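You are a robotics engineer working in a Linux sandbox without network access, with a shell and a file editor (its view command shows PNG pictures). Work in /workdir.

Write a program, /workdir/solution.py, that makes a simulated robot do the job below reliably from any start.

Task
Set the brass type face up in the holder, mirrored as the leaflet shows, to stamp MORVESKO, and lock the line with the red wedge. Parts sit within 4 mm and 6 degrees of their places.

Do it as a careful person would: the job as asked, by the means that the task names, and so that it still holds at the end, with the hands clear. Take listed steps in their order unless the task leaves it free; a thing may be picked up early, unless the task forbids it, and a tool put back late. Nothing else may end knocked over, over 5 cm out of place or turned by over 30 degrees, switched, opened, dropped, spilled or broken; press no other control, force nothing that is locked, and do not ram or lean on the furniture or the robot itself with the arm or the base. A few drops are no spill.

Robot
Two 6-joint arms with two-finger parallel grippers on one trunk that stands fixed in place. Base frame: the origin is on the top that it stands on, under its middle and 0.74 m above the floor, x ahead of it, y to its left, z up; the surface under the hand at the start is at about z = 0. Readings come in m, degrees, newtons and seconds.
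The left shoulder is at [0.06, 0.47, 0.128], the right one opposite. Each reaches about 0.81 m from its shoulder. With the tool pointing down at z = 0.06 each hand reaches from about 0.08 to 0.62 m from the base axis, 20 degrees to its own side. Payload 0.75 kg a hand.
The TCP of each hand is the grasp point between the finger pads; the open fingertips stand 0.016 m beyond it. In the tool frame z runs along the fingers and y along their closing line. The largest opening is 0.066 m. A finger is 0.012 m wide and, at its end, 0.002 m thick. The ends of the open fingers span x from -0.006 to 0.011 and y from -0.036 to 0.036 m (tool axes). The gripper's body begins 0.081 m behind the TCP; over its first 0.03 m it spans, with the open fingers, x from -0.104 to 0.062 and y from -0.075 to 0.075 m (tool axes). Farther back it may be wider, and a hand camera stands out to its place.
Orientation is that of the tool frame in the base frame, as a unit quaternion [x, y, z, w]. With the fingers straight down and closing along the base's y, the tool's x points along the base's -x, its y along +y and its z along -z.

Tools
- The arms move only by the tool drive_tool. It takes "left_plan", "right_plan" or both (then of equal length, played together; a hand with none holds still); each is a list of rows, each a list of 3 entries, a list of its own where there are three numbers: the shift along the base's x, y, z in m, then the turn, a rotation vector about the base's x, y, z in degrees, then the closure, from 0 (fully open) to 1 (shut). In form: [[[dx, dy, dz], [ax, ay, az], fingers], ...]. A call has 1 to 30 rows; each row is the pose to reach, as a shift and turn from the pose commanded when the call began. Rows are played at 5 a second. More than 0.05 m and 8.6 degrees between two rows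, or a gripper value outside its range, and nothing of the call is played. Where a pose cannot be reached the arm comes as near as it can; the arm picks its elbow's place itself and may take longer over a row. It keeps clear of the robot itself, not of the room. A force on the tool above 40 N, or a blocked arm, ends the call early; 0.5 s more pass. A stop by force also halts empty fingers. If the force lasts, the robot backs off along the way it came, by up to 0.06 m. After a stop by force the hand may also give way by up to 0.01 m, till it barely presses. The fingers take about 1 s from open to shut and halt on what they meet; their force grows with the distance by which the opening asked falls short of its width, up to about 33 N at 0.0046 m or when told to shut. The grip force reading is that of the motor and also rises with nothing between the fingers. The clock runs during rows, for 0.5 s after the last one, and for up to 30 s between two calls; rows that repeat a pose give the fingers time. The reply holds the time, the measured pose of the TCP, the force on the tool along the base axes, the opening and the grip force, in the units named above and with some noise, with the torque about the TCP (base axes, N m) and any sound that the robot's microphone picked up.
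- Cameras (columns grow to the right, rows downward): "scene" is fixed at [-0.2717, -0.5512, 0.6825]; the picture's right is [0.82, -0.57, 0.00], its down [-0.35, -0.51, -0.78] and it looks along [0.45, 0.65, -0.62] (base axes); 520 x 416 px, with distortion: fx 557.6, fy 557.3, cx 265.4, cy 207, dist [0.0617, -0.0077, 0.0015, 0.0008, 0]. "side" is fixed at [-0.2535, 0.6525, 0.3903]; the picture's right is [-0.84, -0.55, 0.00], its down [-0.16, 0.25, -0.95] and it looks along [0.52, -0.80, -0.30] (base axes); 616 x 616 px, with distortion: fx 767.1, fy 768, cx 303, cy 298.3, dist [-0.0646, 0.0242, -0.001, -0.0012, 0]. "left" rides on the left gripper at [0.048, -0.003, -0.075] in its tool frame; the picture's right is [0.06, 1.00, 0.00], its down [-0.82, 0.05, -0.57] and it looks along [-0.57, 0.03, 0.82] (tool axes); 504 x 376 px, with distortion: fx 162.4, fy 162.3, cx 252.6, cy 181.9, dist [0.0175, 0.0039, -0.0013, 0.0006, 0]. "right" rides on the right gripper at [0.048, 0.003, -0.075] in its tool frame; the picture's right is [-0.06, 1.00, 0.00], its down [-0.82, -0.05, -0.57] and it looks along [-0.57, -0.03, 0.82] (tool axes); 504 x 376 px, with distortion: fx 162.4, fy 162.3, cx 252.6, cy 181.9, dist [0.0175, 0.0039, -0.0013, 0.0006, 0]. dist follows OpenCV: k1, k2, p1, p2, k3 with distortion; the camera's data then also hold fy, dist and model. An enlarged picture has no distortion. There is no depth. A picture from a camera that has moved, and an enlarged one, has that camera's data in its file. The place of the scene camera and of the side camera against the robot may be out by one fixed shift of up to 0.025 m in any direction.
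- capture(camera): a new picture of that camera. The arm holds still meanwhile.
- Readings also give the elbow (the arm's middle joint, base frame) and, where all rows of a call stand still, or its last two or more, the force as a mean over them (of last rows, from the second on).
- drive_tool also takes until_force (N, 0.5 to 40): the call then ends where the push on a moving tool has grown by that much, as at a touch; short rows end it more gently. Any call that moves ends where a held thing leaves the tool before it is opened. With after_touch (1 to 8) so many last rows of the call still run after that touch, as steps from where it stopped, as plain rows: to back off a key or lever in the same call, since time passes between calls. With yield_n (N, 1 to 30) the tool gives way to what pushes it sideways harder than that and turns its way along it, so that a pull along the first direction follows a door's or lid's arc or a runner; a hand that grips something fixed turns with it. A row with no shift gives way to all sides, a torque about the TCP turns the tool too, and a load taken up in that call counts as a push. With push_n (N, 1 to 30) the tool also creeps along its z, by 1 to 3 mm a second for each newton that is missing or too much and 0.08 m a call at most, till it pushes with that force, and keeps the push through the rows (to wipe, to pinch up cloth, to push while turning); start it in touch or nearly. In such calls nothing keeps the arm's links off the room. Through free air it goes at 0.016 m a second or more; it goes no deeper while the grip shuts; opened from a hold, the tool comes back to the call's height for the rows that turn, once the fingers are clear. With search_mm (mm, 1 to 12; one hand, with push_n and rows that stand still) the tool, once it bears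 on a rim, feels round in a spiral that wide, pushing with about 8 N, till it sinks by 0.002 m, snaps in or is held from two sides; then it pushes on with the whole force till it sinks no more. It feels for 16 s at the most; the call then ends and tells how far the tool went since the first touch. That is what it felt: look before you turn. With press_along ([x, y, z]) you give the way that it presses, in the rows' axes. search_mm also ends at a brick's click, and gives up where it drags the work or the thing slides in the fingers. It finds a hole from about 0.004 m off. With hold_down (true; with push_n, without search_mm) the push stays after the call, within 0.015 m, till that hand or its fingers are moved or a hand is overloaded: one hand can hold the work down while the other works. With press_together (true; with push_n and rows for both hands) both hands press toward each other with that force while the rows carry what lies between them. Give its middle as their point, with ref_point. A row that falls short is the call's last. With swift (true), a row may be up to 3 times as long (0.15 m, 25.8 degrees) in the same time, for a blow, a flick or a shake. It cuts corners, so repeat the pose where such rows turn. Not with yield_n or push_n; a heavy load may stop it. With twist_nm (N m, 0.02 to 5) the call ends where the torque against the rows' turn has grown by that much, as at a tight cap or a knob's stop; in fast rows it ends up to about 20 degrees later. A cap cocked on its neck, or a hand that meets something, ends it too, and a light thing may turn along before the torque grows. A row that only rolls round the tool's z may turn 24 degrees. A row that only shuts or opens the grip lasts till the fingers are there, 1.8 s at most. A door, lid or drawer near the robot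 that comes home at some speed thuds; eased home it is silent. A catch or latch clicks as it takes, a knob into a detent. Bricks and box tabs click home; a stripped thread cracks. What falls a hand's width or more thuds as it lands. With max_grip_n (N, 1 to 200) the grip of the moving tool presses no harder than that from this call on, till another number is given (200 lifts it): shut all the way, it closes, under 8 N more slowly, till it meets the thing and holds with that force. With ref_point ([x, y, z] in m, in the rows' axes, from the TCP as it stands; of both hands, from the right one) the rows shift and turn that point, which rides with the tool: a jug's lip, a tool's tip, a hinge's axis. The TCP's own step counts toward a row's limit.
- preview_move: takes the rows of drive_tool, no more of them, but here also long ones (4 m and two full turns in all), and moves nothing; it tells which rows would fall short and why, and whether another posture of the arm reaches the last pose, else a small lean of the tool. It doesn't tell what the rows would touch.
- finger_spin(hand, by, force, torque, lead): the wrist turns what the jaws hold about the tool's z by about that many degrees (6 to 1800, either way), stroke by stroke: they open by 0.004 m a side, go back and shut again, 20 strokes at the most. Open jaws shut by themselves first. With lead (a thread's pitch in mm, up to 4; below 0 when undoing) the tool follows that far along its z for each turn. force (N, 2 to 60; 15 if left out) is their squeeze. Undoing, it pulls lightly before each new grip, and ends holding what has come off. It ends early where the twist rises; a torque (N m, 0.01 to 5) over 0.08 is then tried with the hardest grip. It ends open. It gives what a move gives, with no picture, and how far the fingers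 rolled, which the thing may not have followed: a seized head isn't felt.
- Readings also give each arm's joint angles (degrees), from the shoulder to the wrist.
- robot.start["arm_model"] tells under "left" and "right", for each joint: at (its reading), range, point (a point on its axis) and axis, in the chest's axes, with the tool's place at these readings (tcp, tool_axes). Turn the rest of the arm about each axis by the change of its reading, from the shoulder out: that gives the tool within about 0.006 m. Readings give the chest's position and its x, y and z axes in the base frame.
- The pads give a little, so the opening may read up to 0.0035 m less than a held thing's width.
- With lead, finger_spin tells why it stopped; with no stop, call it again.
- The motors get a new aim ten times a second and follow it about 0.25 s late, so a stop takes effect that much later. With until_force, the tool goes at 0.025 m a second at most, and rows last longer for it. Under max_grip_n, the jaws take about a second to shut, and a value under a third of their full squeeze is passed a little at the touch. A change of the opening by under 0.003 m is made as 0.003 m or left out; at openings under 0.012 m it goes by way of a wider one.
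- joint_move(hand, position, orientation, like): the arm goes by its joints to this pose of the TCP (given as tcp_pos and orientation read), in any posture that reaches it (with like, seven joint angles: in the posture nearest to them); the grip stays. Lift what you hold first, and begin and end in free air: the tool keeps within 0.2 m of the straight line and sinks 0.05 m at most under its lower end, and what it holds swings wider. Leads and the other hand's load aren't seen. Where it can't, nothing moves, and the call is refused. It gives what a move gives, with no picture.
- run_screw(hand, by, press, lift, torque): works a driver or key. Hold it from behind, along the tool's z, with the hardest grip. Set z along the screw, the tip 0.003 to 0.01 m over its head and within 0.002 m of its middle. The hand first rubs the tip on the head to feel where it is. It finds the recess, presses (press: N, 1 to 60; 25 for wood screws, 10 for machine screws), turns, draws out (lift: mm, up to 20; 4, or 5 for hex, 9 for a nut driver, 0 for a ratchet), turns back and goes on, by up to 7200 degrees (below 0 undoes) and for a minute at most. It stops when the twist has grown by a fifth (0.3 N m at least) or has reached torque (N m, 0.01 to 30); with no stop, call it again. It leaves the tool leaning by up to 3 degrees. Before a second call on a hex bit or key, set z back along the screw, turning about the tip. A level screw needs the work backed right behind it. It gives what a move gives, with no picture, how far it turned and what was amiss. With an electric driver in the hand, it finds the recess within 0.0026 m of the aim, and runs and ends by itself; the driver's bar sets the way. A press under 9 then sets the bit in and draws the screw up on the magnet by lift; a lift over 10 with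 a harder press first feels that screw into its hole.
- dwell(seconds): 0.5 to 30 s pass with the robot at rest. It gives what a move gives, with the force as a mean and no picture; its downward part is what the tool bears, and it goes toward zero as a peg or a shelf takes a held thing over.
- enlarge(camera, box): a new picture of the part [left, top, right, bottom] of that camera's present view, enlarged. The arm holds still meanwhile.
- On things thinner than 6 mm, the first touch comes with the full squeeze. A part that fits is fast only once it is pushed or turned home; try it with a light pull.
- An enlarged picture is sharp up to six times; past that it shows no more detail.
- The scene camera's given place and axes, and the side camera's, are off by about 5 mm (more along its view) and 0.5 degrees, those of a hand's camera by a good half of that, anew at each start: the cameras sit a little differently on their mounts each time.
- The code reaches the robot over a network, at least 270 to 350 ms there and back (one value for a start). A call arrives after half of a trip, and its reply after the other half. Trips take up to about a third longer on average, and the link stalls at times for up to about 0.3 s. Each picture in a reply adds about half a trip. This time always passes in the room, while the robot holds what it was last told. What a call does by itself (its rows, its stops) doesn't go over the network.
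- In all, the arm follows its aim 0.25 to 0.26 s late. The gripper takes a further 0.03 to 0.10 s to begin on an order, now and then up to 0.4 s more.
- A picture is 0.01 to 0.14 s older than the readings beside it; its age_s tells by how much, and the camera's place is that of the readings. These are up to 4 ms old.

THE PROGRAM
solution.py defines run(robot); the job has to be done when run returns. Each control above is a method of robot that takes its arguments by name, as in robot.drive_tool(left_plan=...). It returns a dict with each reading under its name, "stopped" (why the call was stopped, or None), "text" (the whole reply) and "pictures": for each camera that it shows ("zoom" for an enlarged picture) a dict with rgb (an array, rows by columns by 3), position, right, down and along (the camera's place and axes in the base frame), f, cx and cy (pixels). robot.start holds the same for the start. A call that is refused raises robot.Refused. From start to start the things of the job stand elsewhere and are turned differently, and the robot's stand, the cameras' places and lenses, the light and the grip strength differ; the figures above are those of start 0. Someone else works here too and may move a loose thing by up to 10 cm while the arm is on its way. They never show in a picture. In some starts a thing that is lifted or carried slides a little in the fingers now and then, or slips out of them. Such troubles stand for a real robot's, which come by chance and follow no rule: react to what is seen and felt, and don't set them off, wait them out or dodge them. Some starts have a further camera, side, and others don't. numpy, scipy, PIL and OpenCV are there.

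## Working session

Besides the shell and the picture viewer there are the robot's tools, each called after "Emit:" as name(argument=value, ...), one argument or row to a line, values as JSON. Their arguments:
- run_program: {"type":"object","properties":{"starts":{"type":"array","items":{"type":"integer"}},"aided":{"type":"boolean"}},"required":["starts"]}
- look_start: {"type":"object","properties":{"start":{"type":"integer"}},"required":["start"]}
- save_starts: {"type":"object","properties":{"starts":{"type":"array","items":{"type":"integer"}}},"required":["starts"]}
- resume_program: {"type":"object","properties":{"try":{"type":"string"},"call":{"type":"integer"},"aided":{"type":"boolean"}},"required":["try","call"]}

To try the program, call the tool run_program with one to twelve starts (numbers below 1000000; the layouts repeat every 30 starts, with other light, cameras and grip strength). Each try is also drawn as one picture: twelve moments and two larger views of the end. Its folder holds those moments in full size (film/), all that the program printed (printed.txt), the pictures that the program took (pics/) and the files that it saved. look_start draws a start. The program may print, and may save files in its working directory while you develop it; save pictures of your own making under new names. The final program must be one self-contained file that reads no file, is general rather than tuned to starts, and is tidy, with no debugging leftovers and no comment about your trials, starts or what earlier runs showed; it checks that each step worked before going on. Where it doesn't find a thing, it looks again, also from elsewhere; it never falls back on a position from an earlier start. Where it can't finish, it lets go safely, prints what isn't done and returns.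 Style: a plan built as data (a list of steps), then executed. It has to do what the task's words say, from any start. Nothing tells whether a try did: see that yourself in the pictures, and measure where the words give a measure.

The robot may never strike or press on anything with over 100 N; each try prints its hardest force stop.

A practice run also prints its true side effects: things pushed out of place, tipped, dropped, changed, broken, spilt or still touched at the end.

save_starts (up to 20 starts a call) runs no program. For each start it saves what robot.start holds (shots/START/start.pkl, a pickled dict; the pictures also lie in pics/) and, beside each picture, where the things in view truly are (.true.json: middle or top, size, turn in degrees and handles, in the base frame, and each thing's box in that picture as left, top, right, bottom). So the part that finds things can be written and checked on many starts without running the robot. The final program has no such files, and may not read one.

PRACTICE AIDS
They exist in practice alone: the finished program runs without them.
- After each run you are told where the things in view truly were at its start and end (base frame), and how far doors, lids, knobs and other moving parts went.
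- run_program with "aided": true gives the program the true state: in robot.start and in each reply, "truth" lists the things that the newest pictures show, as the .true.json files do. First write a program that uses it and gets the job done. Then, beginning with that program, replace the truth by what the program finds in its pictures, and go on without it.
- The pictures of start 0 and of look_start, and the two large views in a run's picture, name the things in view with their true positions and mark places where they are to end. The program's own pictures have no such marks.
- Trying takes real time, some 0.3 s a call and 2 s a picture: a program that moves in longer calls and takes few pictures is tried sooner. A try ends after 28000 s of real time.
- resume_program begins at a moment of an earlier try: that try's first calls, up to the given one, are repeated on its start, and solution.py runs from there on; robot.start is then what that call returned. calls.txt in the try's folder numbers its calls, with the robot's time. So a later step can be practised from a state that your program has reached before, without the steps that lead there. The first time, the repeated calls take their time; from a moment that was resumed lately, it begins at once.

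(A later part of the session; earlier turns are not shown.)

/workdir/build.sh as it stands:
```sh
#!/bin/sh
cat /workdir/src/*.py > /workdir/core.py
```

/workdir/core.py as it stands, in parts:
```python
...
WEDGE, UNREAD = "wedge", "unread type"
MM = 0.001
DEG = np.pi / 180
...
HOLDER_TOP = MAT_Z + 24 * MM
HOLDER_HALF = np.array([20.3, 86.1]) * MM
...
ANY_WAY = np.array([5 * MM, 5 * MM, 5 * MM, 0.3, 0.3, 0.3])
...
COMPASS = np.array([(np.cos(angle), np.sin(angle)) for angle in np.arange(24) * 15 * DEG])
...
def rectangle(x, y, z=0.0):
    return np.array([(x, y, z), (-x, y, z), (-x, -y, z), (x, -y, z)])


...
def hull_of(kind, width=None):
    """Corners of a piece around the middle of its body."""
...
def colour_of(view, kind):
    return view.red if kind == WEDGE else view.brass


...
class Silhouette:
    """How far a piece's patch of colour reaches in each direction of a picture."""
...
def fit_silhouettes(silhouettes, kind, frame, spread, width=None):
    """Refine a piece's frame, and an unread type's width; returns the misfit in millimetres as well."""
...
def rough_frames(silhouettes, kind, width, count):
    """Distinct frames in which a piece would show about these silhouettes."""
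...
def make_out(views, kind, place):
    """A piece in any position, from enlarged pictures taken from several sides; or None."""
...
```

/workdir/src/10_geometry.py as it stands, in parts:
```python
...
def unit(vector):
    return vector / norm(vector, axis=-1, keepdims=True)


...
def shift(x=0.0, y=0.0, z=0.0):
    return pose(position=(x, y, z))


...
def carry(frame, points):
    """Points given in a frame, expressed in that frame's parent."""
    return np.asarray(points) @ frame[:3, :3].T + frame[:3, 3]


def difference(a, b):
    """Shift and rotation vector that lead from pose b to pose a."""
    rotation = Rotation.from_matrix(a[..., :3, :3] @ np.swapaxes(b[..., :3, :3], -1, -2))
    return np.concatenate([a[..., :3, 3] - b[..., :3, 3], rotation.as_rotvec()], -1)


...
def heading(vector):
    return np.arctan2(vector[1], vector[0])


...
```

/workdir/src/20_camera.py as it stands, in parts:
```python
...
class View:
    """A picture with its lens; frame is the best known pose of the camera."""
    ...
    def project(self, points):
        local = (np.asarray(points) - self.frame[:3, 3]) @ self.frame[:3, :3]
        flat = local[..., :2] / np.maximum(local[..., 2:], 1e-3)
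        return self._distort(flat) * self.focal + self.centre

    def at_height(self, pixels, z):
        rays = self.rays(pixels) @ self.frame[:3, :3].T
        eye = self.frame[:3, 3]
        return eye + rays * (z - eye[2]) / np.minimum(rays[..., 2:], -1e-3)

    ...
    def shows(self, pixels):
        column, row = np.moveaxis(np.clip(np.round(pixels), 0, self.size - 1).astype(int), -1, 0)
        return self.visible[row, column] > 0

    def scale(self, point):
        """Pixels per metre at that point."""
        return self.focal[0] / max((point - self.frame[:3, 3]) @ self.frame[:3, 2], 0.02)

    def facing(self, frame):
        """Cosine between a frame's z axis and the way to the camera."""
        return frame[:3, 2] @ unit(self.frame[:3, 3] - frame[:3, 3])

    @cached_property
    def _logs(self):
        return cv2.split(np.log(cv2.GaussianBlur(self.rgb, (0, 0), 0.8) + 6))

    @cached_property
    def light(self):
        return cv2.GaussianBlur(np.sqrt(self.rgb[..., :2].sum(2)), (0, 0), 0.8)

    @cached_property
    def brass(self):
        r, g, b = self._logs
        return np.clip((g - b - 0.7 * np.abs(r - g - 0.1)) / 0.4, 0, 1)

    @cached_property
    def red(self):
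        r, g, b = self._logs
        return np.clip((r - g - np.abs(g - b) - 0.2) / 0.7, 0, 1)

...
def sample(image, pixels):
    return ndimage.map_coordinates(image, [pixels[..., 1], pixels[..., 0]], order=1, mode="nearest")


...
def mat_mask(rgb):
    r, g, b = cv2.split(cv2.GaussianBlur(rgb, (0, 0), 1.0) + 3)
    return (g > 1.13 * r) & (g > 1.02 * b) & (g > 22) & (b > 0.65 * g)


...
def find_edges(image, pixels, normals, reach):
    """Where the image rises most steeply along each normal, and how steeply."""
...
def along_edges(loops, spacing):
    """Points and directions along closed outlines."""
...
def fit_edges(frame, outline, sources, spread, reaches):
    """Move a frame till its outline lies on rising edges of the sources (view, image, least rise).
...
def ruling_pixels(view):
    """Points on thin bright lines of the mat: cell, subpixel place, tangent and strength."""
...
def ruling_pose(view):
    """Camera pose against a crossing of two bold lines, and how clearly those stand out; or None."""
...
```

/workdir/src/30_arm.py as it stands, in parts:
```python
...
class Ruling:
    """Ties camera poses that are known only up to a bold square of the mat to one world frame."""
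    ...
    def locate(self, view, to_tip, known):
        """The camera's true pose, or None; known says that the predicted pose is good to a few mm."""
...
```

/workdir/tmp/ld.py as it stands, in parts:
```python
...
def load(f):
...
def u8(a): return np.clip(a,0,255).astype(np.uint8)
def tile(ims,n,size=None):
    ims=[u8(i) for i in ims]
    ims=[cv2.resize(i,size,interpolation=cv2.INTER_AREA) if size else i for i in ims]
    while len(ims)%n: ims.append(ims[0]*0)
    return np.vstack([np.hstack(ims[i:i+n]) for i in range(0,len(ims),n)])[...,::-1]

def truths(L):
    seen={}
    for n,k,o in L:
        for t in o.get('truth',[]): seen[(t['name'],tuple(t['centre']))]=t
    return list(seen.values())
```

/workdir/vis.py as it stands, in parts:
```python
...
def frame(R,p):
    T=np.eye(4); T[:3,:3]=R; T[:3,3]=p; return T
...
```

View /workdir/tmp/a.png

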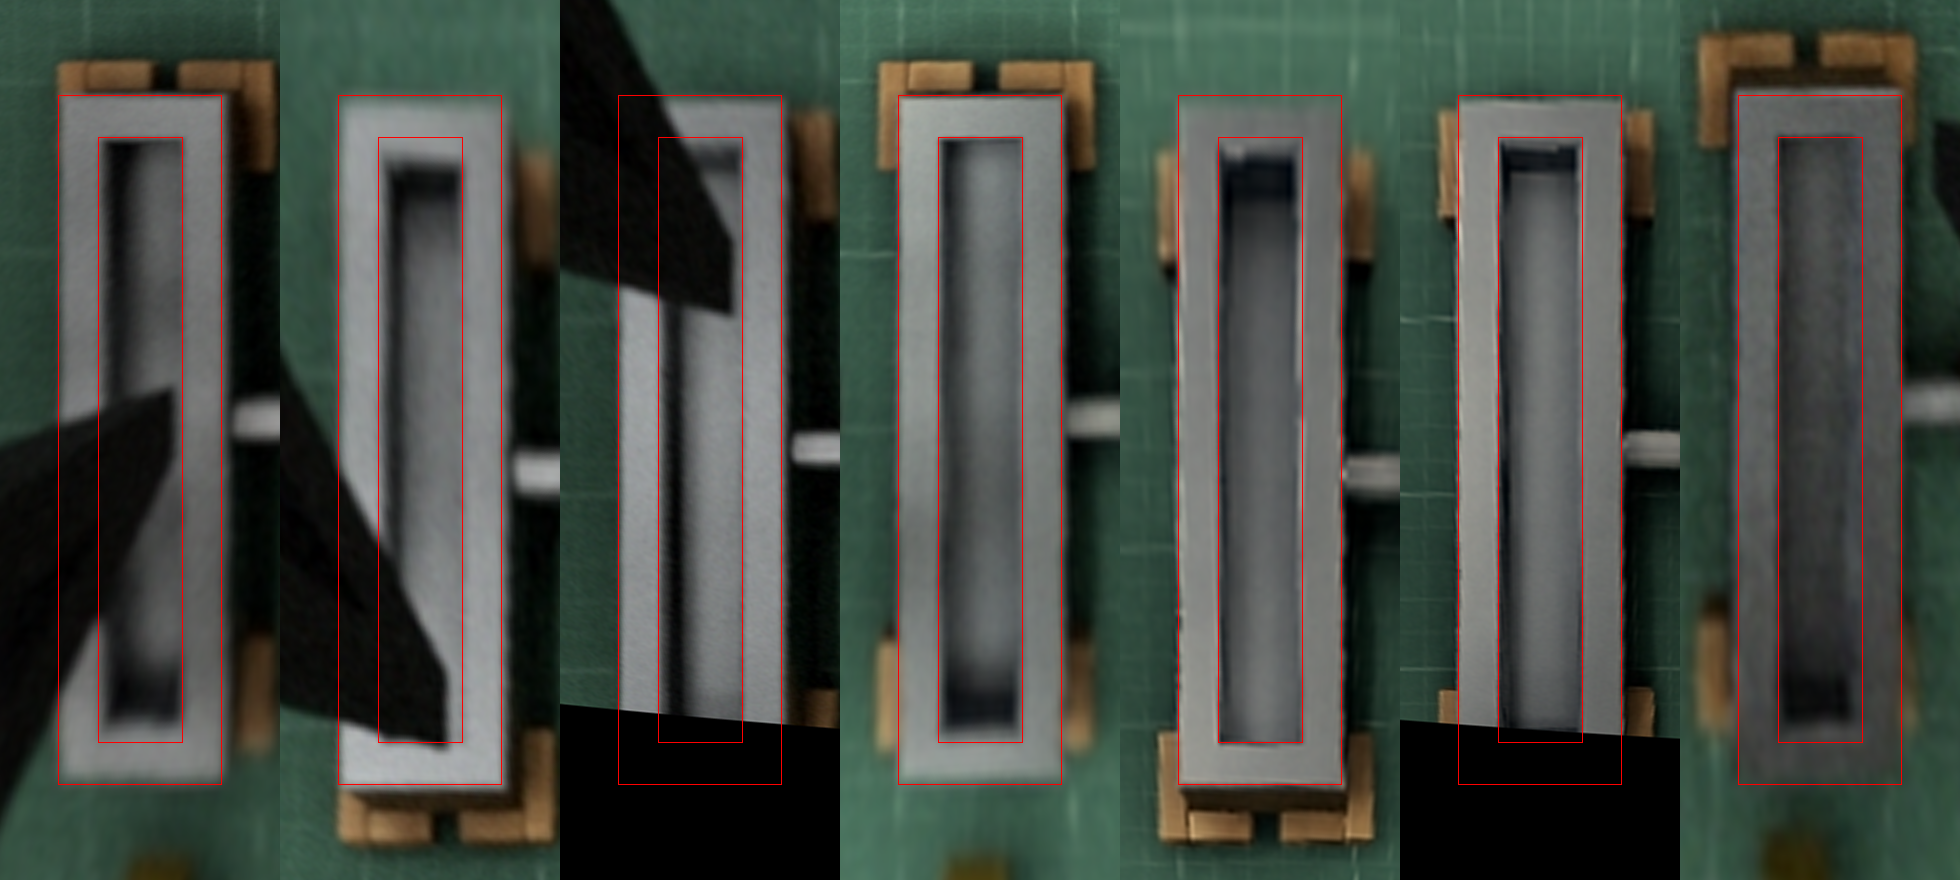

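```bash
cd /workdir/tmp; cat > h3.py <<'E'
from ld import *
for f in ['011_start1','011_start12','011_start18']:
    L,V=load(f); S=[v for v in V if v.tag[0]=='survey']; T=truths(L); tr={t['name']:t for t in T}; b=tr['foil type board']['centre']
    F=shift(b[0]-0.0548,b[1],HOLDER_TOP)
    spread = np.array([5 * MM, 1.5 * MM, 1e-5, 1e-4, 1e-4, 2 * DEG])
    for v in S:
        if v.facing(F)>0.7:
            pale=cv2.GaussianBlur(np.sqrt(v.rgb[...,::2].min(2)),(0,0),0.6)
            outline = along_edges([rectangle(*HOLDER_HALF, -0.4 * MM)], 1.5 * MM)
            fr,sh=fit_edges(F,outline,[(v,pale,0.2)],spread,np.array((2.5,1.5,1,.8,.8))*MM)
            outline = along_edges([rectangle(0.0103,0.0755,0)[::-1]], 1.5 * MM)
            fr2,sh2=fit_edges(F,outline,[(v,pale,0.2)],spread,np.array((2.5,1.5,1,.8,.8))*MM)
            print(f,v.hand,round(v.facing(F),2),(difference(fr,F)/[MM,MM,MM,DEG,DEG,DEG])[[0,1,5]],round(sh,2),(difference(fr2,F)/[MM,MM,MM,DEG,DEG,DEG])[[0,1,5]],round(sh2,2))
    def col(p,rad=1):
        out=[]
        for v in S:
            px=v.project(np.array(p))
            if v.shows(px) and v.facing(shift(*p))>0.7:
                r,g,bb=[sample(l,px[None])[0] for l in v._logs]; out.append((round(r-g,2),round(g-bb,2),int(np.exp(g))))
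        return [tuple(map(float,o)) for o in out[:3]]
    print(' cleat',col(carry(F,(0.012,0.091,-0.017))),col(carry(F,(0.024,-0.08,-0.017))))
    print(' handle',col(carry(F,(0.09,0,-0.002))), 'wedge',col(tr['locking wedge']['centre']) if 'locking wedge' in tr else '')
    print(' table',col((b[0]-0.14,0.2,0)),col((b[0]+0.14,0.3,0)))
    for t in [t for t in T if t['name']=='brass type'][:4]: print(' type',t['tilt'],col(t['centre']),col(np.array(t['centre'])-[0,0,0.007]))
L,V=load('010_start4')
print([ (v.tag,v.wide) for v in V][:30])
E
python h3.py
```

```text
011_start1 left 0.82 [1.13 0.56 0.76] 0.44 [ 0.73 -0.16 -0.2 ] 0.42
011_start1 right 0.72 [ 1.07 -1.3   0.38] 0.39 [ 0.99 -1.06  0.14] 0.5
011_start1 right 0.9 [ 0.73 -0.49 -0.62] 0.45 [ 0.87 -1.7  -0.21] 0.92
 cleat [(0.3100000023841858, 0.4699999988079071, 69.0), (0.28999999165534973, 0.41999998688697815, 76.0), (-0.019999999552965164, -0.0, 126.0)] [(0.2800000011920929, 0.4300000071525574, 54.0), (0.27000001072883606, 0.4699999988079071, 65.0), (0.28999999165534973, 0.46000000834465027, 65.0)]
 handle [(0.6399999856948853, 0.3700000047683716, 32.0), (0.6100000143051147, 0.3499999940395355, 38.0), (0.6700000166893005, 0.38999998569488525, 28.0)] wedge [(1.0299999713897705, 0.07999999821186066, 40.0), (0.7900000214576721, 0.05999999865889549, 77.0)]
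 table [(0.1899999976158142, 0.20000000298023224, 67.0), (0.17000000178813934, 0.1599999964237213, 70.0)] [(0.3100000023841858, 0.30000001192092896, 49.0)]
 type 90 [(0.14000000059604645, 0.6600000262260437, 156.0)] [(0.3100000023841858, 1.1100000143051147, 63.0)]
 type 0 [(0.10000000149011612, 0.4699999988079071, 103.0), (0.1899999976158142, 0.3700000047683716, 21.0)] [(0.11999999731779099, 0.5400000214576721, 94.0), (0.1899999976158142, 0.3799999952316284, 21.0)]
 type 0 [(0.1899999976158142, 0.9200000166893005, 51.0), (0.09000000357627869, 0.4699999988079071, 121.0)] [(0.15000000596046448, 0.8600000143051147, 72.0), (0.12999999523162842, 0.6299999952316284, 64.0)]
 type 0 [(0.1899999976158142, 0.550000011920929, 28.0)] [(0.10000000149011612, 0.9599999785423279, 42.0)]
011_start12 left 0.87 [-0.04 -0.03  0.06] 0.5 [ 0.2   0.15 -0.07] 0.68
011_start12 right 0.75 [-0.14 -0.53  0.21] 0.43 [-0.37 -0.69  0.33] 0.54
011_start12 right 0.97 [-0.15 -0.76  0.06] 0.45 [-0.15 -2.43  0.22] 0.86
 cleat [(0.28999999165534973, 0.4699999988079071, 100.0), (0.25, 0.4399999976158142, 112.0), (-0.009999999776482582, 0.019999999552965164, 122.0)] [(0.20000000298023224, 0.33000001311302185, 73.0), (0.2800000011920929, 0.46000000834465027, 51.0), (0.27000001072883606, 0.41999998688697815, 53.0)]
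 handle [(0.5699999928474426, 0.30000001192092896, 44.0), (0.5799999833106995, 0.2800000011920929, 42.0)] wedge [(1.2100000381469727, 0.11999999731779099, 42.0)]
 table [(0.1599999964237213, 0.18000000715255737, 100.0), (0.12999999523162842, 0.14000000059604645, 118.0)] [(0.2199999988079071, 0.27000001072883606, 89.0), (0.23999999463558197, 0.25999999046325684, 83.0)]
 type 0 [(0.09000000357627869, 0.5199999809265137, 160.0)] [(0.11999999731779099, 0.8500000238418579, 111.0)]
 type 0 [(0.05999999865889549, 0.4000000059604645, 134.0), (0.07999999821186066, 0.15000000596046448, 38.0)] [(0.05999999865889549, 0.3700000047683716, 199.0), (0.07999999821186066, 0.1599999964237213, 39.0)]
 type 0 [(0.12999999523162842, 0.5600000023841858, 51.0)] [(0.15000000596046448, 0.949999988079071, 78.0), (0.18000000715255737, 0.6600000262260437, 70.0)]
 type 0 [(0.12999999523162842, 0.46000000834465027, 109.0)] [(0.15000000596046448, 0.5600000023841858, 72.0)]
011_start18 left 0.73 [-0.52  1.9  -0.24] 0.31 [-0.41  0.87 -0.14] 0.56
011_start18 left 0.95 [-0.53  1.27 -0.25] 0.36 [-0.22 -0.44 -0.16] 0.53
 cleat [(0.2800000011920929, 0.5, 92.0), (0.30000001192092896, 0.5299999713897705, 77.0)] [(0.07000000029802322, 0.10000000149011612, 75.0)]
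 handle [(0.6399999856948853, 0.38999998569488525, 33.0)] wedge []
 table [(0.20000000298023224, 0.6700000166893005, 95.0), (0.11999999731779099, 0.6600000262260437, 152.0), (0.10000000149011612, 0.6399999856948853, 184.0)] []
 type 28 [(0.20999999344348907, 1.059999942779541, 85.0), (0.09000000357627869, 0.4699999988079071, 117.0)] [(0.23999999463558197, 1.2200000286102295, 81.0), (0.23000000417232513, 0.9300000071525574, 81.0)]
 type 90 [(0.10000000149011612, 0.6600000262260437, 180.0), (0.10000000149011612, 0.6899999976158142, 195.0), (0.09000000357627869, 0.6600000262260437, 189.0)] [(0.20999999344348907, 0.8600000143051147, 90.0), (0.10000000149011612, 0.6700000166893005, 191.0), (0.09000000357627869, 0.6700000166893005, 187.0)]
 type 0 [] []
 type 90 [] []
[('cal', True), ('cal', True), ('cal', True), ('cal', True), ('cal', True), ('cal', True), ('cal', True), ('cal', True), ('pre', True), ('pre', False), ('pre', True), ('pre', False), ('held M', True), ('held M', False), ('set M', True), ('set M', False), ('pre', True), ('pre', False), ('pre', True), ('pre', False), ('held O', True), ('held O', False), ('set O', True), ('set O', False), ('pre', True), ('pre', False), ('pre', True), ('pre', False), ('held R', True), ('held R', False)]
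```

```bash
cd /workdir; python - <<'E'
import re
s=open('src/20_camera.py').read()
s=s.replace("return np.clip((g - b - 0.7 * np.abs(r - g - 0.1)) / 0.4, 0, 1)","return np.clip((g - b - 1.3 * np.abs(r - g - 0.06)) / 0.55, 0, 1)")
s=s.replace('''    @cached_property
    def brass(self):''','''    @cached_property
    def pale(self):
        return cv2.GaussianBlur(np.sqrt(self.rgb[..., ::2].min(2)), (0, 0), 0.8)

    @cached_property
    def brass(self):''')
open('src/20_camera.py','w').write(s)
E
./build.sh; cd tmp; cat > h4.py <<'E'
from ld import *
ims=[]
for f in ['011_start1','011_start12','011_start18']:
    L,V=load(f)
    for v in V:
        if v.tag[0]=='around':
            t=v.tag[1]; kind=WEDGE if 'wedge' in t['name'] else UNREAD
            im=u8(v.rgb*1.3).copy(); s=Silhouette(v,kind,np.array(t['centre']))
            m=(colour_of(v,kind)>0.5).astype(np.uint8); cs=cv2.findContours(m,cv2.RETR_LIST,cv2.CHAIN_APPROX_NONE)[0]; cv2.drawContours(im,cs,-1,(0,0,255),1)
            ims.append(im[40:340,100:400]); print(f,t['name'],t['centre'],t['yaw'],t['tilt'])
cv2.imwrite('a.png',tile(ims,6,(280,280)))
E
python h4.py | uniq -c
```

```text
      3 011_start1 brass type [0.082, 0.105, 0.009] 103.0 90
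      3 011_start1 locking wedge [0.144, -0.216, 0.022] -39.0 0
      3 011_start12 locking wedge [0.372, -0.311, 0.022] -47.0 0
      3 011_start18 brass type [0.19, 0.146, 0.016] -142.0 28
      3 011_start18 brass type [0.18, 0.203, 0.009] -100.0 90
```

View /workdir/tmp/a.png

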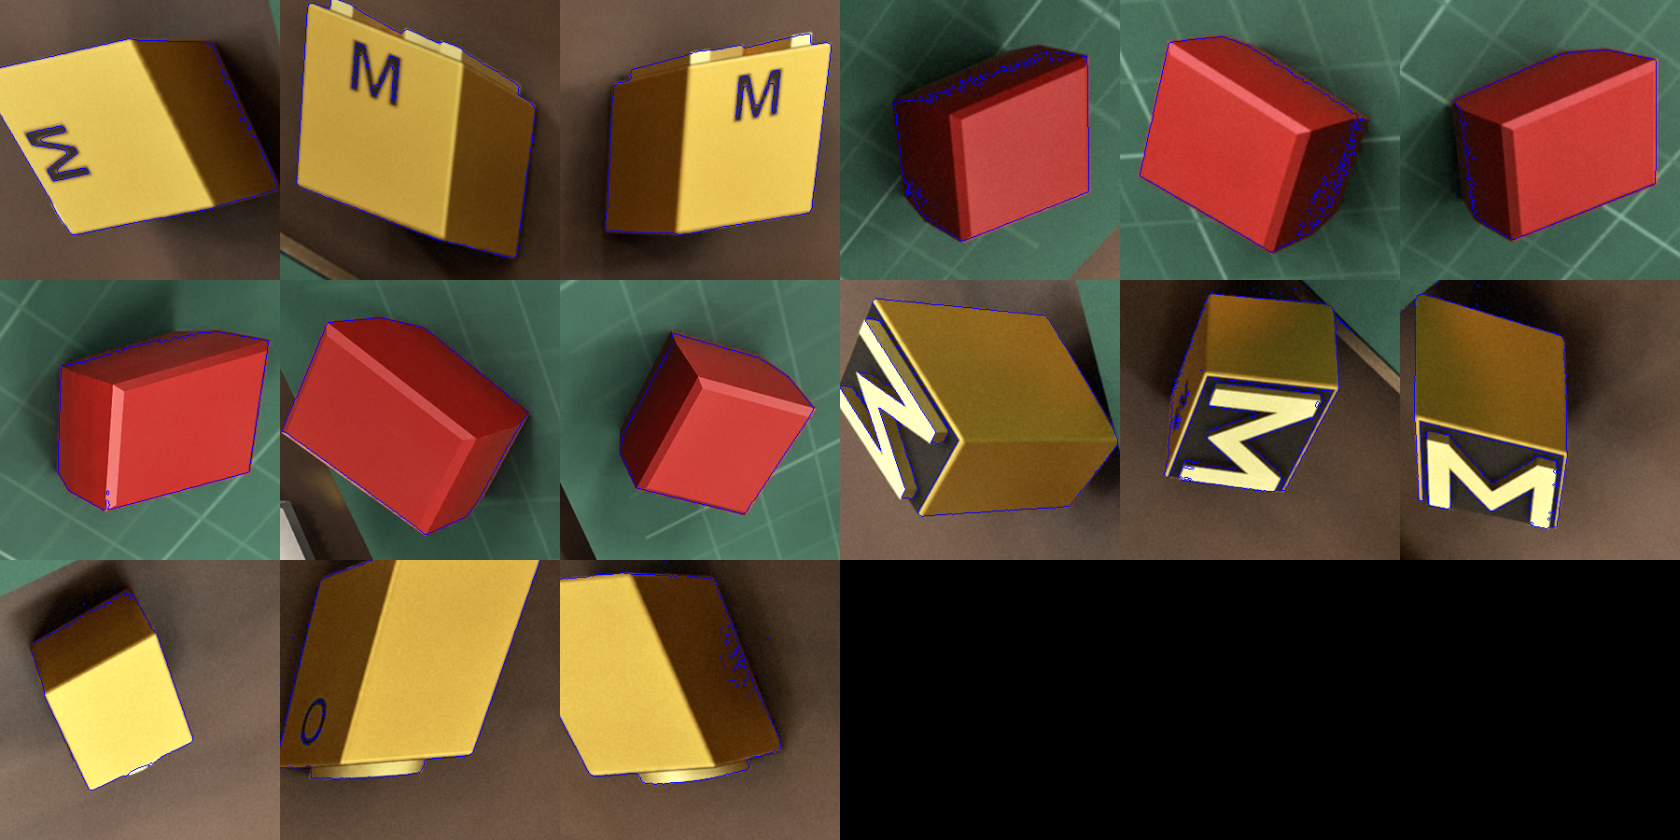

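```bash
cd /workdir; python - <<'E'
s=open('src/20_camera.py').read()
s=s.replace("return np.clip((r - g - np.abs(g - b) - 0.2) / 0.7, 0, 1)","return np.clip((r - g - np.abs(g - b)) / 0.8, 0, 1)")
s=s.replace("return cv2.split(np.log(cv2.GaussianBlur(self.rgb, (0, 0), 0.8) + 6))","return cv2.split(np.log(cv2.GaussianBlur(self.rgb, (0, 0), 0.8 if self.dist.any() else 1.5) + 5))")
open('src/20_camera.py','w').write(s)
E
./build.sh; cd tmp; cat > h5.py <<'E'
from ld import *
import time
ims=[]
for f in ['011_start1','011_start12','011_start18']:
    L,V=load(f); G={}
    for v in V:
        if v.tag[0]=='around': G.setdefault(tuple(v.tag[1]['centre']),[]).append(v)
    for c,vs in G.items():
        t=vs[0].tag[1]; kind=WEDGE if 'wedge' in t['name'] else UNREAD; t0=time.time()
        p=make_out(vs,kind,np.array(c)+0.003)
        print(f,t['name'],t['centre'],t['yaw'],t['tilt'],round(time.time()-t0,1))
        if p is None: print('  none'); continue
        print('  ',p.kind,p.place/MM,'yaw',heading(p.frame[:3,0])/DEG,'z',p.frame[:3,2],round(p.misfit,2))
        for m,fr in p.fits[:6]: print('      ',round(m,2),fr[:3,3]/MM,'x',fr[:3,0],'z',fr[:3,2])
        for v in vs:
            im=u8(v.rgb*1.3).copy()
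            for px in v.project(carry(p.frame,hull_of(p.kind))): cv2.circle(im,(int(px[0]),int(px[1])),2,(0,0,255),-1)
            ims.append(im)
cv2.imwrite('a.png',tile(ims,6,(336,250)))
E
python h5.py
```

```text
011_start1 brass type [0.082, 0.105, 0.009] 103.0 90 0.3
   unread type [ 82.73 105.68   9.09] yaw -77.64459957362247 z [-0.98 -0.21  0.02] 0.21
       0.21 [ 82.73 105.68   9.09] x [ 0.21 -0.98 -0.02] z [-0.98 -0.21  0.02]
       0.21 [ 82.72 105.68   9.08] x [ 0.21 -0.98 -0.02] z [-0.98 -0.21  0.  ]
       0.24 [ 82.73 105.71   8.99] x [-0.02 -0.01 -1.  ] z [-0.98 -0.21  0.02]
       0.24 [ 82.73 105.7    8.99] x [-0.   -0.01 -1.  ] z [-0.98 -0.22  0.  ]
       0.31 [ 82.3  105.55   8.84] x [-0.21  0.98  0.02] z [0.98 0.21 0.02]
       0.32 [ 82.29 105.55   8.85] x [-0.22  0.98 -0.  ] z [0.97 0.22 0.02]
011_start1 locking wedge [0.144, -0.216, 0.022] -39.0 0 0.2
   wedge [ 144.24 -215.76   22.25] yaw 140.90384612001833 z [ 0. -0.  1.] 0.21
       0.21 [ 144.15 -215.72   22.2 ] x [-0.77  0.63  0.03] z [ 0.03 -0.01  1.  ]
       0.41 [ 143.64 -215.42   23.07] x [-0.12  0.09 -0.99] z [ 0.77 -0.62 -0.15]
       0.41 [ 144.19 -215.53   22.34] x [-0.64 -0.77  0.05] z [0.02 0.05 1.  ]
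       0.53 [ 144.55 -216.11   23.15] x [ 0.03 -0.05 -1.  ] z [-0.77  0.64 -0.05]
       0.54 [ 143.56 -215.37   23.  ] x [ 0.61  0.79 -0.04] z [ 0.79 -0.61 -0.09]
       0.57 [ 144.01 -215.84   24.49] x [ 0.63  0.78 -0.09] z [-0.04 -0.08 -1.  ]
011_start12 locking wedge [0.372, -0.311, 0.022] -47.0 0 0.2
   wedge [ 372.15 -310.5    22.26] yaw 132.45170185165688 z [0. 0. 1.] 0.21
       0.21 [ 372.07 -310.52   22.59] x [-0.68  0.74 -0.  ] z [0.01 0.01 1.  ]
       0.42 [ 372.09 -310.63   22.87] x [0.74 0.67 0.  ] z [ 0.02 -0.03  1.  ]
       0.44 [ 372.47 -310.93   23.5 ] x [ 0.04 -0.1  -0.99] z [-0.69  0.72 -0.1 ]
       0.5 [ 372.62 -310.75   23.54] x [-0.74 -0.67  0.06] z [-0.67  0.74 -0.09]
       0.52 [ 372.18 -310.53   24.98] x [0.72 0.69 0.07] z [ 0.02  0.08 -1.  ]
       0.55 [ 372.18 -310.74   25.12] x [-0.69  0.72 -0.04] z [ 0.04 -0.01 -1.  ]
011_start18 brass type [0.19, 0.146, 0.016] -142.0 28 0.3
  none
011_start18 brass type [0.18, 0.203, 0.009] -100.0 90 0.3
   unread type [183.06 208.55   8.6 ] yaw -65.26948748608444 z [-0.99 -0.13  0.01] 0.3
       0.3 [183.06 208.55   8.6 ] x [ 0.01 -0.03  1.  ] z [-0.99 -0.13  0.01]
       0.3 [183.06 208.55   8.61] x [-0.01  0.03 -1.  ] z [-0.99 -0.13  0.01]
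       0.3 [183.06 208.55   8.61] x [ 0.01 -0.03  1.  ] z [-0.99 -0.13  0.01]
       0.32 [183.03 208.57   8.46] x [ 0.13 -0.99 -0.01] z [-0.99 -0.13  0.  ]
       0.32 [183.03 208.57   8.46] x [ 0.13 -0.99 -0.01] z [-0.99 -0.13  0.  ]
       0.42 [182.69 208.55   8.64] x [ 0.06  0.   -1.  ] z [0.99 0.15 0.05]
```

View /workdir/tmp/a.png

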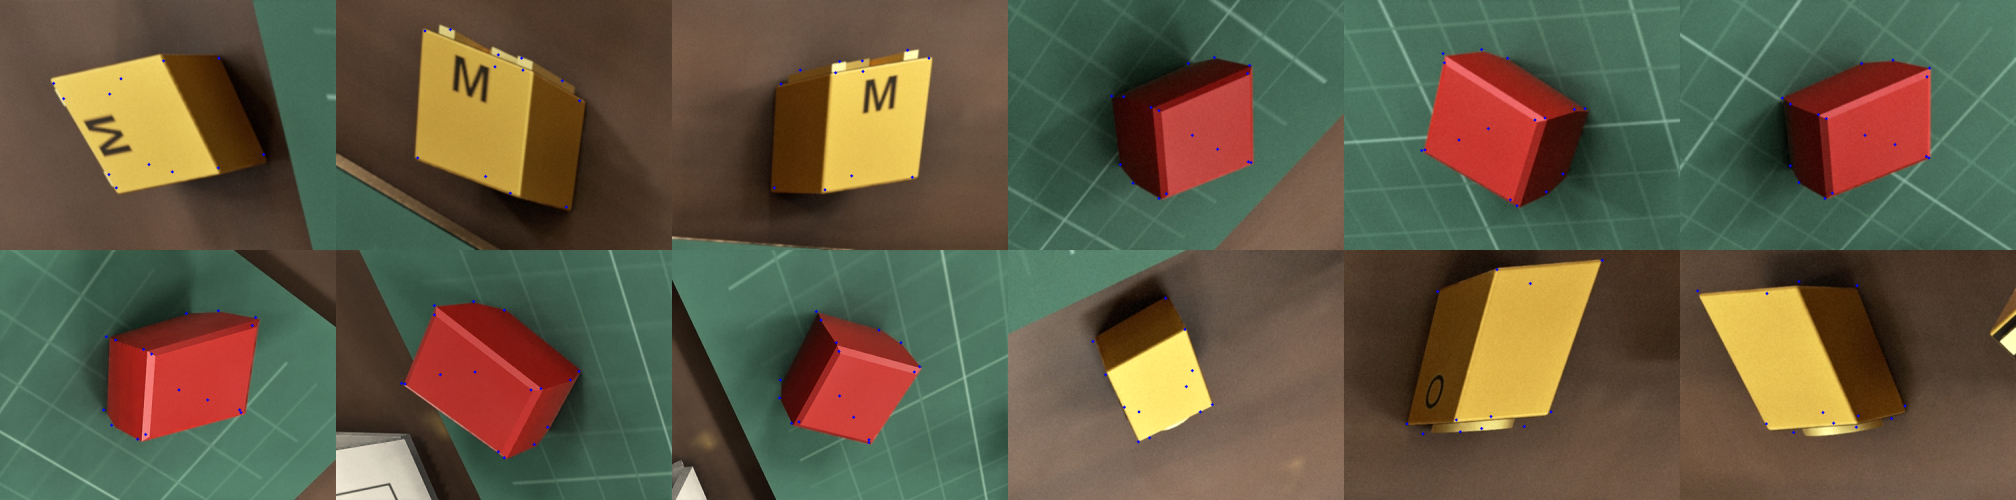

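```bash
cd /workdir/tmp; cat > h6.py <<'E'
from ld import *
L,V=load('011_start18'); G={}
for i,v in enumerate(V):
    if v.tag[0] in('around','wide'):
        c=np.array(v.tag[1]['centre'])
        print(v.tag[0],v.extra[0],v.frame[:3,3]/MM,[(t['centre'],t['yaw'],t['tilt']) for t in v.truth if norm(np.array(t['centre'])-c)<0.02])
        if v.tag[0]=='around': G.setdefault(tuple(c),[]).append(v)
c,vs=list(G.items())[0]
S=[Silhouette(v,UNREAD,np.array(c)) for v in vs]
ims=[]
for w in (0.0145,0.018):
  fits=[fit_silhouettes(S,UNREAD,f,ANY_WAY,w) for f in rough_frames(S,UNREAD,w,7)]
  for m,fr in fits: print(w,round(m,2),fr[:3,3]/MM,'x',fr[:3,0],'z',fr[:3,2])
m,fr=min(fits,key=lambda f:f[0])
for v,s in zip(vs,S):
    im=u8(v.rgb).copy()
    for px in v.project(carry(fr,hull_of(UNREAD,0.019))): cv2.circle(im,(int(px[0]),int(px[1])),3,(0,0,255),-1)
    for e,d in zip(s.extent,COMPASS):
        p=d*e; q=np.array([-d[1],d[0]])*900; cv2.line(im,tuple((p-q).astype(int)),tuple((p+q).astype(int)),(0,255,0),1)
    ims.append(im)
cv2.imwrite('a.png',tile(ims,3))
E
python h6.py
```

```text
wide True [287.16 164.93 165.47] [([0.19, 0.146, 0.016], -142.0, 28)]
around None [287.1  165.06 165.28] [([0.19, 0.146, 0.016], -142.0, 28)]
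wide False [176.44 239.89 167.94] [([0.19, 0.146, 0.016], -142.0, 28)]
around None [176.34 239.89 167.84] [([0.19, 0.146, 0.016], -142.0, 28)]
wide False [206.98  50.5  166.1 ] [([0.19, 0.146, 0.016], -142.0, 28)]
around None [206.98  50.6  166.01] [([0.19, 0.146, 0.016], -142.0, 28)]
wide False [276.99 219.31 159.66] [([0.18, 0.203, 0.009], -100.0, 90)]
around None [276.89 219.41 159.46] [([0.18, 0.203, 0.009], -100.0, 90)]
wide False [163.61 299.74 161.4 ] [([0.18, 0.203, 0.009], -100.0, 90)]
around None [163.51 299.74 161.3 ] [([0.18, 0.203, 0.009], -100.0, 90)]
wide False [196.93 105.29 155.41] [([0.18, 0.203, 0.009], -100.0, 90)]
around None [196.83 105.39 155.31] [([0.18, 0.203, 0.009], -100.0, 90)]
0.0145 1.14 [192.77 150.34  17.19] x [ 0.42 -0.8   0.43] z [-0.49  0.2   0.85]
0.0145 1.07 [192.66 150.1   16.93] x [-0.76 -0.39 -0.51] z [-0.51 -0.13  0.85]
0.0145 1.12 [192.78 150.24  17.28] x [-0.4   0.82 -0.41] z [ 0.48 -0.2  -0.86]
0.0145 1.08 [191.68 150.12  15.31] x [-0.39  0.01  0.92] z [0.79 0.51 0.33]
0.0145 1.07 [192.7  149.99  17.01] x [0.77 0.42 0.48] z [ 0.46  0.16 -0.87]
0.0145 1.12 [192.04 150.48  15.55] x [ 0.39 -0.17 -0.91] z [-0.79 -0.57 -0.23]
0.0145 1.16 [192.5  150.32  16.57] x [-0.74 -0.5  -0.44] z [-0.48 -0.04  0.87]
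0.018 1.2 [192.43 150.3   16.53] x [0.74 0.51 0.44] z [ 0.49  0.04 -0.87]
0.018 1.19 [192.52 150.18  16.52] x [-0.47  0.86 -0.19] z [ 0.44  0.04 -0.9 ]
0.018 1.19 [192.47 150.23  16.61] x [-0.72 -0.51 -0.47] z [-0.52 -0.04  0.85]
0.018 1.17 [192.46 150.15  16.4 ] x [ 0.46 -0.87  0.2 ] z [-0.45 -0.04  0.89]
0.018 1.12 [191.98 150.2   15.47] x [ 0.37 -0.05 -0.93] z [-0.81 -0.51 -0.3 ]
0.018 1.08 [191.68 150.15  15.27] x [-0.4   0.02  0.92] z [0.79 0.52 0.33]
0.018 1.08 [191.7  150.15  15.36] x [-0.47  0.86 -0.22] z [0.79 0.52 0.33]
```

View /workdir/tmp/a.png

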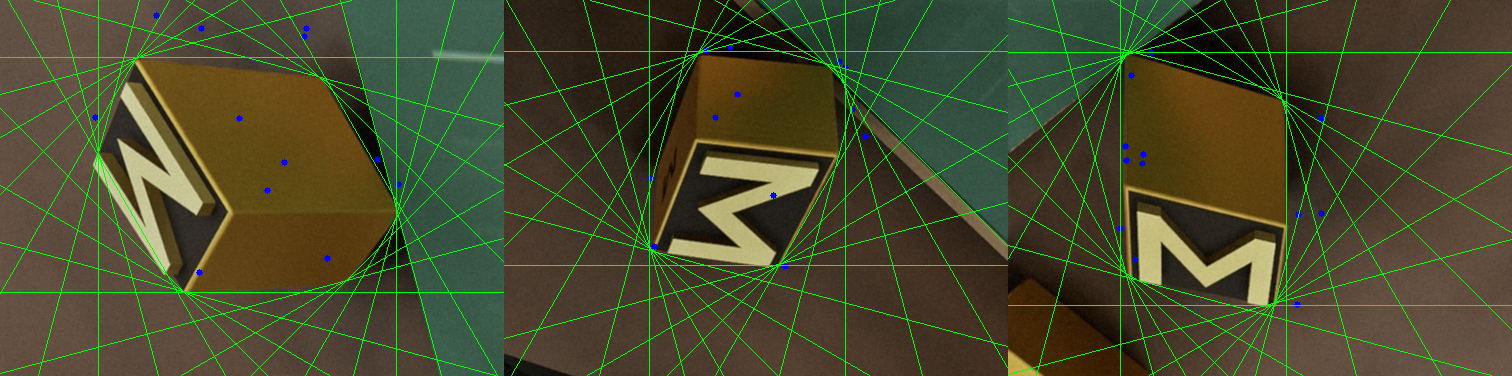

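```bash
cd /workdir/tmp; cat > h7.py <<'E'
from ld import *
ims=[]
for f in ['011_start1','011_start12','011_start18']:
  L,V=load(f)
  for v in V:
    if v.wide and (v.tag[0]=='wide' or not v.extra[0]):
        r=ruling_pose(v); out=None
        if r:
            cam=r[0].copy(); o=np.array([0.046,0.012]); off=((v.frame-cam)@inv(v.eye))[:2,3]
            cam[:2,3]+=o+np.round((off-o)/0.05)*0.05
            out=round(r[1],2),difference(cam@inv(v.eye),v.tip)/[MM,MM,MM,DEG,DEG,DEG]
        print(f,v.tag[0],v.extra[0],round(mat_mask(v.rgb).mean(),2),len(ruling_pixels(v)[0]),out)
        if not v.extra[0]: ims.append(v.rgb)
cv2.imwrite('a.png',tile(ims,3))
E
python h7.py
```

```text
011_start1 wide True 0.33 7843 (np.float32(2.47), array([-0.,  0.,  0., -0., -0., -0.]))
011_start1 wide True 0.17 3778 (np.float32(2.04), array([ 0.  , -0.02, -0.03,  0.01, -0.01,  0.  ]))
011_start1 wide True 0.23 4980 (np.float32(1.94), array([ 0.  ,  0.01, -0.  , -0.  ,  0.  , -0.  ]))
011_start1 wide True 0.32 8007 (np.float32(2.17), array([-0.,  0., -0., -0., -0., -0.]))
011_start1 wide True 0.35 8094 (np.float32(1.76), array([-0.01,  0.  ,  0.01, -0.  , -0.01, -0.  ]))
011_start1 wide True 0.28 6816 (np.float32(1.98), array([-0.  , -0.01, -0.  ,  0.01, -0.  , -0.  ]))
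011_start12 wide True 0.33 7207 (np.float32(2.18), array([-0.,  0.,  0., -0., -0.,  0.]))
011_start12 wide True 0.32 7331 (np.float32(2.23), array([-0.,  0., -0., -0., -0.,  0.]))
011_start12 wide True 0.17 4088 (np.float32(2.4), array([-0.  ,  0.  ,  0.01, -0.  , -0.  ,  0.  ]))
011_start18 wide True 0.32 8663 (np.float32(2.24), array([ 0.  ,  0.01,  0.01, -0.01,  0.  , -0.  ]))
011_start18 wide False 0.13 3628 (np.float32(2.67), array([-0.54, -4.42, -0.9 , -0.47, -0.14, -0.07]))
011_start18 wide False 0.11 3161 (np.float32(2.58), array([-2.96, -5.58,  1.07, -0.77,  0.25, -0.03]))
011_start18 wide False 0.21 6049 (np.float32(2.65), array([-3.22, -5.19, -1.08, -0.39, -0.16,  0.01]))
011_start18 wide False 0.01 48 None
011_start18 wide False 0.12 3538 None
```

View /workdir/tmp/a.png

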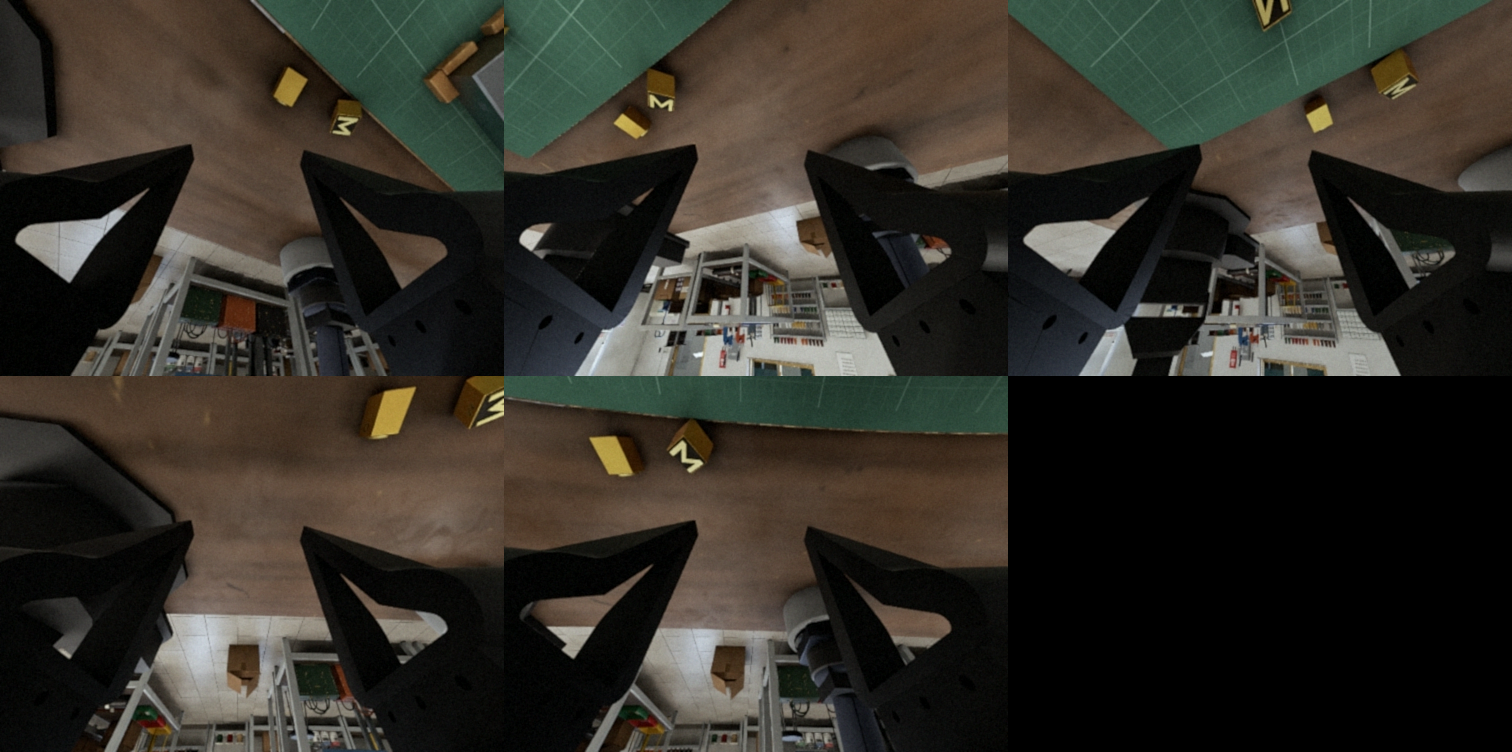

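```bash
cd /workdir/tmp; cat > h8.py <<'E'
from ld import *
L,V=load('011_start18')
for v in V:
    if v.wide and not v.extra[0]:
        raw=list(L[v.j-1][2]['pictures'].values())[0]
        for name,g in (('orig',np.float32(v.extra[2])),('new',np.float32(v.extra[2])*np.float32([0.66/0.62,1,0.82/0.75])),('none',1)):
            w=View(raw); w.frame=v.frame; w.rgb=w.rgb*g
            R=Ruling(); R.origin=np.array([0.046,0.012]); r=ruling_pose(w); c=R.locate(w,inv(v.eye),True)
            print(name,g,len(ruling_pixels(w)[0]),None if r is None else r[1],None if c is None else difference(c@inv(v.eye),v.tip)/[MM,MM,MM,DEG,DEG,DEG])
E
python h8.py; tail -5 ../runs/011_start18/printed.txt; ls ../runs/011_start18
```

```text
orig [0.93 1.   0.91] 3667 2.6783156 [-0.55 -4.42 -0.95 -0.47 -0.15 -0.08]
new [0.99 1.   0.99] 3628 2.6678417 [-0.54 -4.42 -0.9  -0.47 -0.14 -0.07]
none 1 3607 2.6675262 [-0.55 -4.42 -0.9  -0.47 -0.14 -0.07]
orig [0.93 1.   0.91] 3150 2.5795848 [-2.89 -5.58  1.19 -0.78  0.3  -0.03]
new [0.99 1.   0.99] 3161 2.5766165 [-2.96 -5.58  1.07 -0.77  0.25 -0.03]
none 1 3163 2.5768511 [-2.97 -5.58  1.04 -0.77  0.24 -0.03]
orig [0.93 1.   0.91] 5994 2.6480517 [-3.22 -5.19 -1.08 -0.39 -0.16  0.01]
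new [0.99 1.   0.99] 6049 2.6481776 [-3.22 -5.19 -1.08 -0.39 -0.16  0.01]
none 1 6045 2.6457012 [-3.22 -5.18 -1.08 -0.39 -0.16  0.01]
orig [0.93 1.   0.91] 2 None None
new [0.99 1.   0.99] 48 None None
none 1 58 None None
orig [0.93 1.   0.91] 3505 None None
new [0.99 1.   0.99] 3538 None None
none 1 3541 None None
    self.play(aims)
    ~~~~~~~~~^^^^^^
  File "/workdir/core.py", line 465, in play
    raise Halted(self.reading["stopped"] or "a pose was out of reach")
core.Halted: a pose was out of reach
calls.txt
film
film.png
log.pkl
pics
printed.txt
solution.py
```

```bash
cd /workdir/tmp; cat > h9.py <<'E'
from ld import *
L,V=load('010_start4'); T=truths(L); tr={t['name']:t for t in T}; b=tr['foil type board']['centre']; print(b,tr['foil type holder'])
F=shift(b[0]-0.0548,b[1],HOLDER_TOP)
ims=[]
for v in V:
    if v.tag.startswith('set') or v.tag.startswith('held'):
        out=[]
        for x,sg in ((20.6,-1),(-20.6,1),(10.3,1),(-10.3,-1)):
            pts=carry(F,np.array([(x*MM,y*MM,0) for y in np.arange(-70,70,1.5)])); px=v.project(pts); n=unit(v.project(pts+[sg*1e-4,0,0])-px)
            ok=v.shows(px)&(norm(pts-v.frame[:3,3],axis=1)<0.16)
            e,r=find_edges(v.pale,px[ok],n[ok],max(1.5,1.5*MM*v.scale(F[:3,3])))
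            w=v.at_height(e,HOLDER_TOP)[:,0]-F[0,3]; good=r>0.15
            out.append((np.median(w[good])/MM if good.sum()>3 else np.nan,np.median(r) if len(r) else np.nan))
        out=np.array(out); print(v.tag,v.hand,v.wide,out[:,0],'mid',out[:2,0].mean().round(2),out[2:,0].mean().round(2),'half',(np.diff(out[:2,0])/-2).round(2),out[:,1])
        if not v.wide: ims.append(v.rgb*1.3)
cv2.imwrite('a.png',tile(ims,6,(336,250)))
E
python h9.py
```

```text
[0.276, -0.028, 0.01] {'name': 'foil type holder', 'centre': [0.273, -0.028, 0.024], 'size': [0.173, 0.147, 0.024], 'yaw': -90.0, 'tilt': 0, 'foot_top_z': [0.012, 0.036]}
held M right True [ 20.44 -20.7   12.03 -10.65] mid -0.13 0.69 half [20.57] [1.03 0.67 1.1  0.3 ]
held M right False [ 20.38 -21.06  10.12 -10.8 ] mid -0.34 -0.34 half [20.72] [1.05 1.85 0.41 0.21]
set M right True [ 20.33 -20.96   9.17 -10.42] mid -0.31 -0.63 half [20.65] [2.47 2.28 1.82 1.94]
set M right False [ 20.46 -21.11  10.16 -10.75] mid -0.33 -0.3 half [20.78] [1.44 3.19 1.68 3.76]
held O right True [ 20.62 -20.87   9.54 -10.58] mid -0.12 -0.52 half [20.75] [2.29 2.02 1.2  1.14]
held O right False [ 20.42 -21.07  10.23 -10.8 ] mid -0.32 -0.28 half [20.74] [1.53 2.58 0.51 0.47]
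set O right True [ 20.33 -21.06   9.08  -9.34] mid -0.37 -0.13 half [20.69] [2.63 2.56 1.73 2.01]
set O right False [ 20.39 -21.11   9.53 -10.23] mid -0.36 -0.35 half [20.75] [1.73 3.19 2.53 3.67]
held R right True [ 20.62 -21.05   9.37 -10.7 ] mid -0.21 -0.66 half [20.83] [2.46 2.68 1.56 1.7 ]
held R right False [ 20.43 -21.07  10.2  -10.8 ] mid -0.32 -0.3 half [20.75] [1.54 2.69 1.12 1.31]
set R right True [ 20.41 -21.24   9.42  -9.29] mid -0.41 0.07 half [20.82] [2.62 2.47 2.02 2.18]
set R right False [ 20.32 -21.18  10.09 -10.84] mid -0.43 -0.38 half [20.75] [2.1  3.73 3.07 3.9 ]
held V right True [ 20.5  -21.2   10.52 -10.58] mid -0.35 -0.03 half [20.85] [2.46 2.64 1.55 1.83]
held V right False [ 20.45 -21.1    9.31 -10.76] mid -0.32 -0.73 half [20.78] [1.33 3.   0.93 1.3 ]
set V right True [ 20.42 -21.08  10.3  -10.64] mid -0.33 -0.17 half [20.75] [2.74 2.96 1.89 2.4 ]
set V right False [ 20.33 -21.14   9.26 -10.84] mid -0.4 -0.79 half [20.74] [2.34 3.62 2.97 3.9 ]
held E right True [ 20.57 -21.16  10.5  -10.62] mid -0.3 -0.06 half [20.87] [2.57 3.1  2.13 2.29]
held E right False [ 20.46 -21.09   8.88 -10.85] mid -0.31 -0.98 half [20.77] [1.05 3.84 1.85 1.59]
set E right True [ 20.45 -21.08  10.12 -10.66] mid -0.31 -0.27 half [20.76] [2.75 3.24 1.97 2.18]
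set E right False [ 20.31 -21.19   9.03 -10.91] mid -0.44 -0.94 half [20.75] [2.25 3.96 2.65 3.31]
held S right True [ 20.46 -21.02  10.1  -10.75] mid -0.28 -0.32 half [20.74] [2.68 3.06 1.92 2.07]
held S right False [ 20.39 -21.07   9.69 -10.8 ] mid -0.34 -0.56 half [20.73] [0.9  2.   1.62 1.33]
set S right True [ 20.46 -21.15   9.92 -10.59] mid -0.34 -0.34 half [20.81] [2.68 2.99 1.9  2.15]
set S right False [ 20.3  -21.2    9.08 -10.89] mid -0.45 -0.9 half [20.75] [2.24 4.17 2.77 3.34]
held K left True [ 20.66 -21.05  10.7   -9.48] mid -0.19 0.61 half [20.86] [2.37 3.16 2.56 2.02]
held K left False [ 20.44 -20.96  10.94 -10.66] mid -0.26 0.14 half [20.7] [1.57 2.94 2.06 0.47]
set K left True [ 20.42 -21.15  10.31  -9.71] mid -0.36 0.3 half [20.78] [2.56 3.2  2.   2.32]
set K left False [ 20.33 -21.15   9.11 -10.23] mid -0.41 -0.56 half [20.74] [2.66 3.97 2.94 4.13]
held O right True [ 20.56 -21.24  10.07 -10.86] mid -0.34 -0.39 half [20.9] [2.7  3.12 1.92 2.35]
held O right False [ 20.51 -21.04   9.87 -10.75] mid -0.27 -0.44 half [20.78] [2.29 4.2  2.07 1.37]
set O right True [ 20.56 -21.24  10.12 -10.08] mid -0.34 0.02 half [20.9] [2.66 3.31 2.09 2.72]
set O right False [ 20.3  -21.28  10.    -9.9 ] mid -0.49 0.05 half [20.79] [2.08 4.06 2.98 4.14]
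held w right True [ 20.32 -21.33  10.14  -9.6 ] mid -0.51 0.27 half [20.82] [2.76 3.11 2.1  2.73]
held w right False [ 20.22 -21.25   8.66 -10.88] mid -0.51 -1.11 half [20.73] [2.14 4.19 2.24 3.2 ]
set w right True [ 20.31 -21.19  10.26  -9.45] mid -0.44 0.4 half [20.75] [2.71 3.36 1.97 2.58]
set w right False [ 20.03 -21.4    9.82 -10.  ] mid -0.68 -0.09 half [20.71] [1.96 4.1  3.27 3.86]
```

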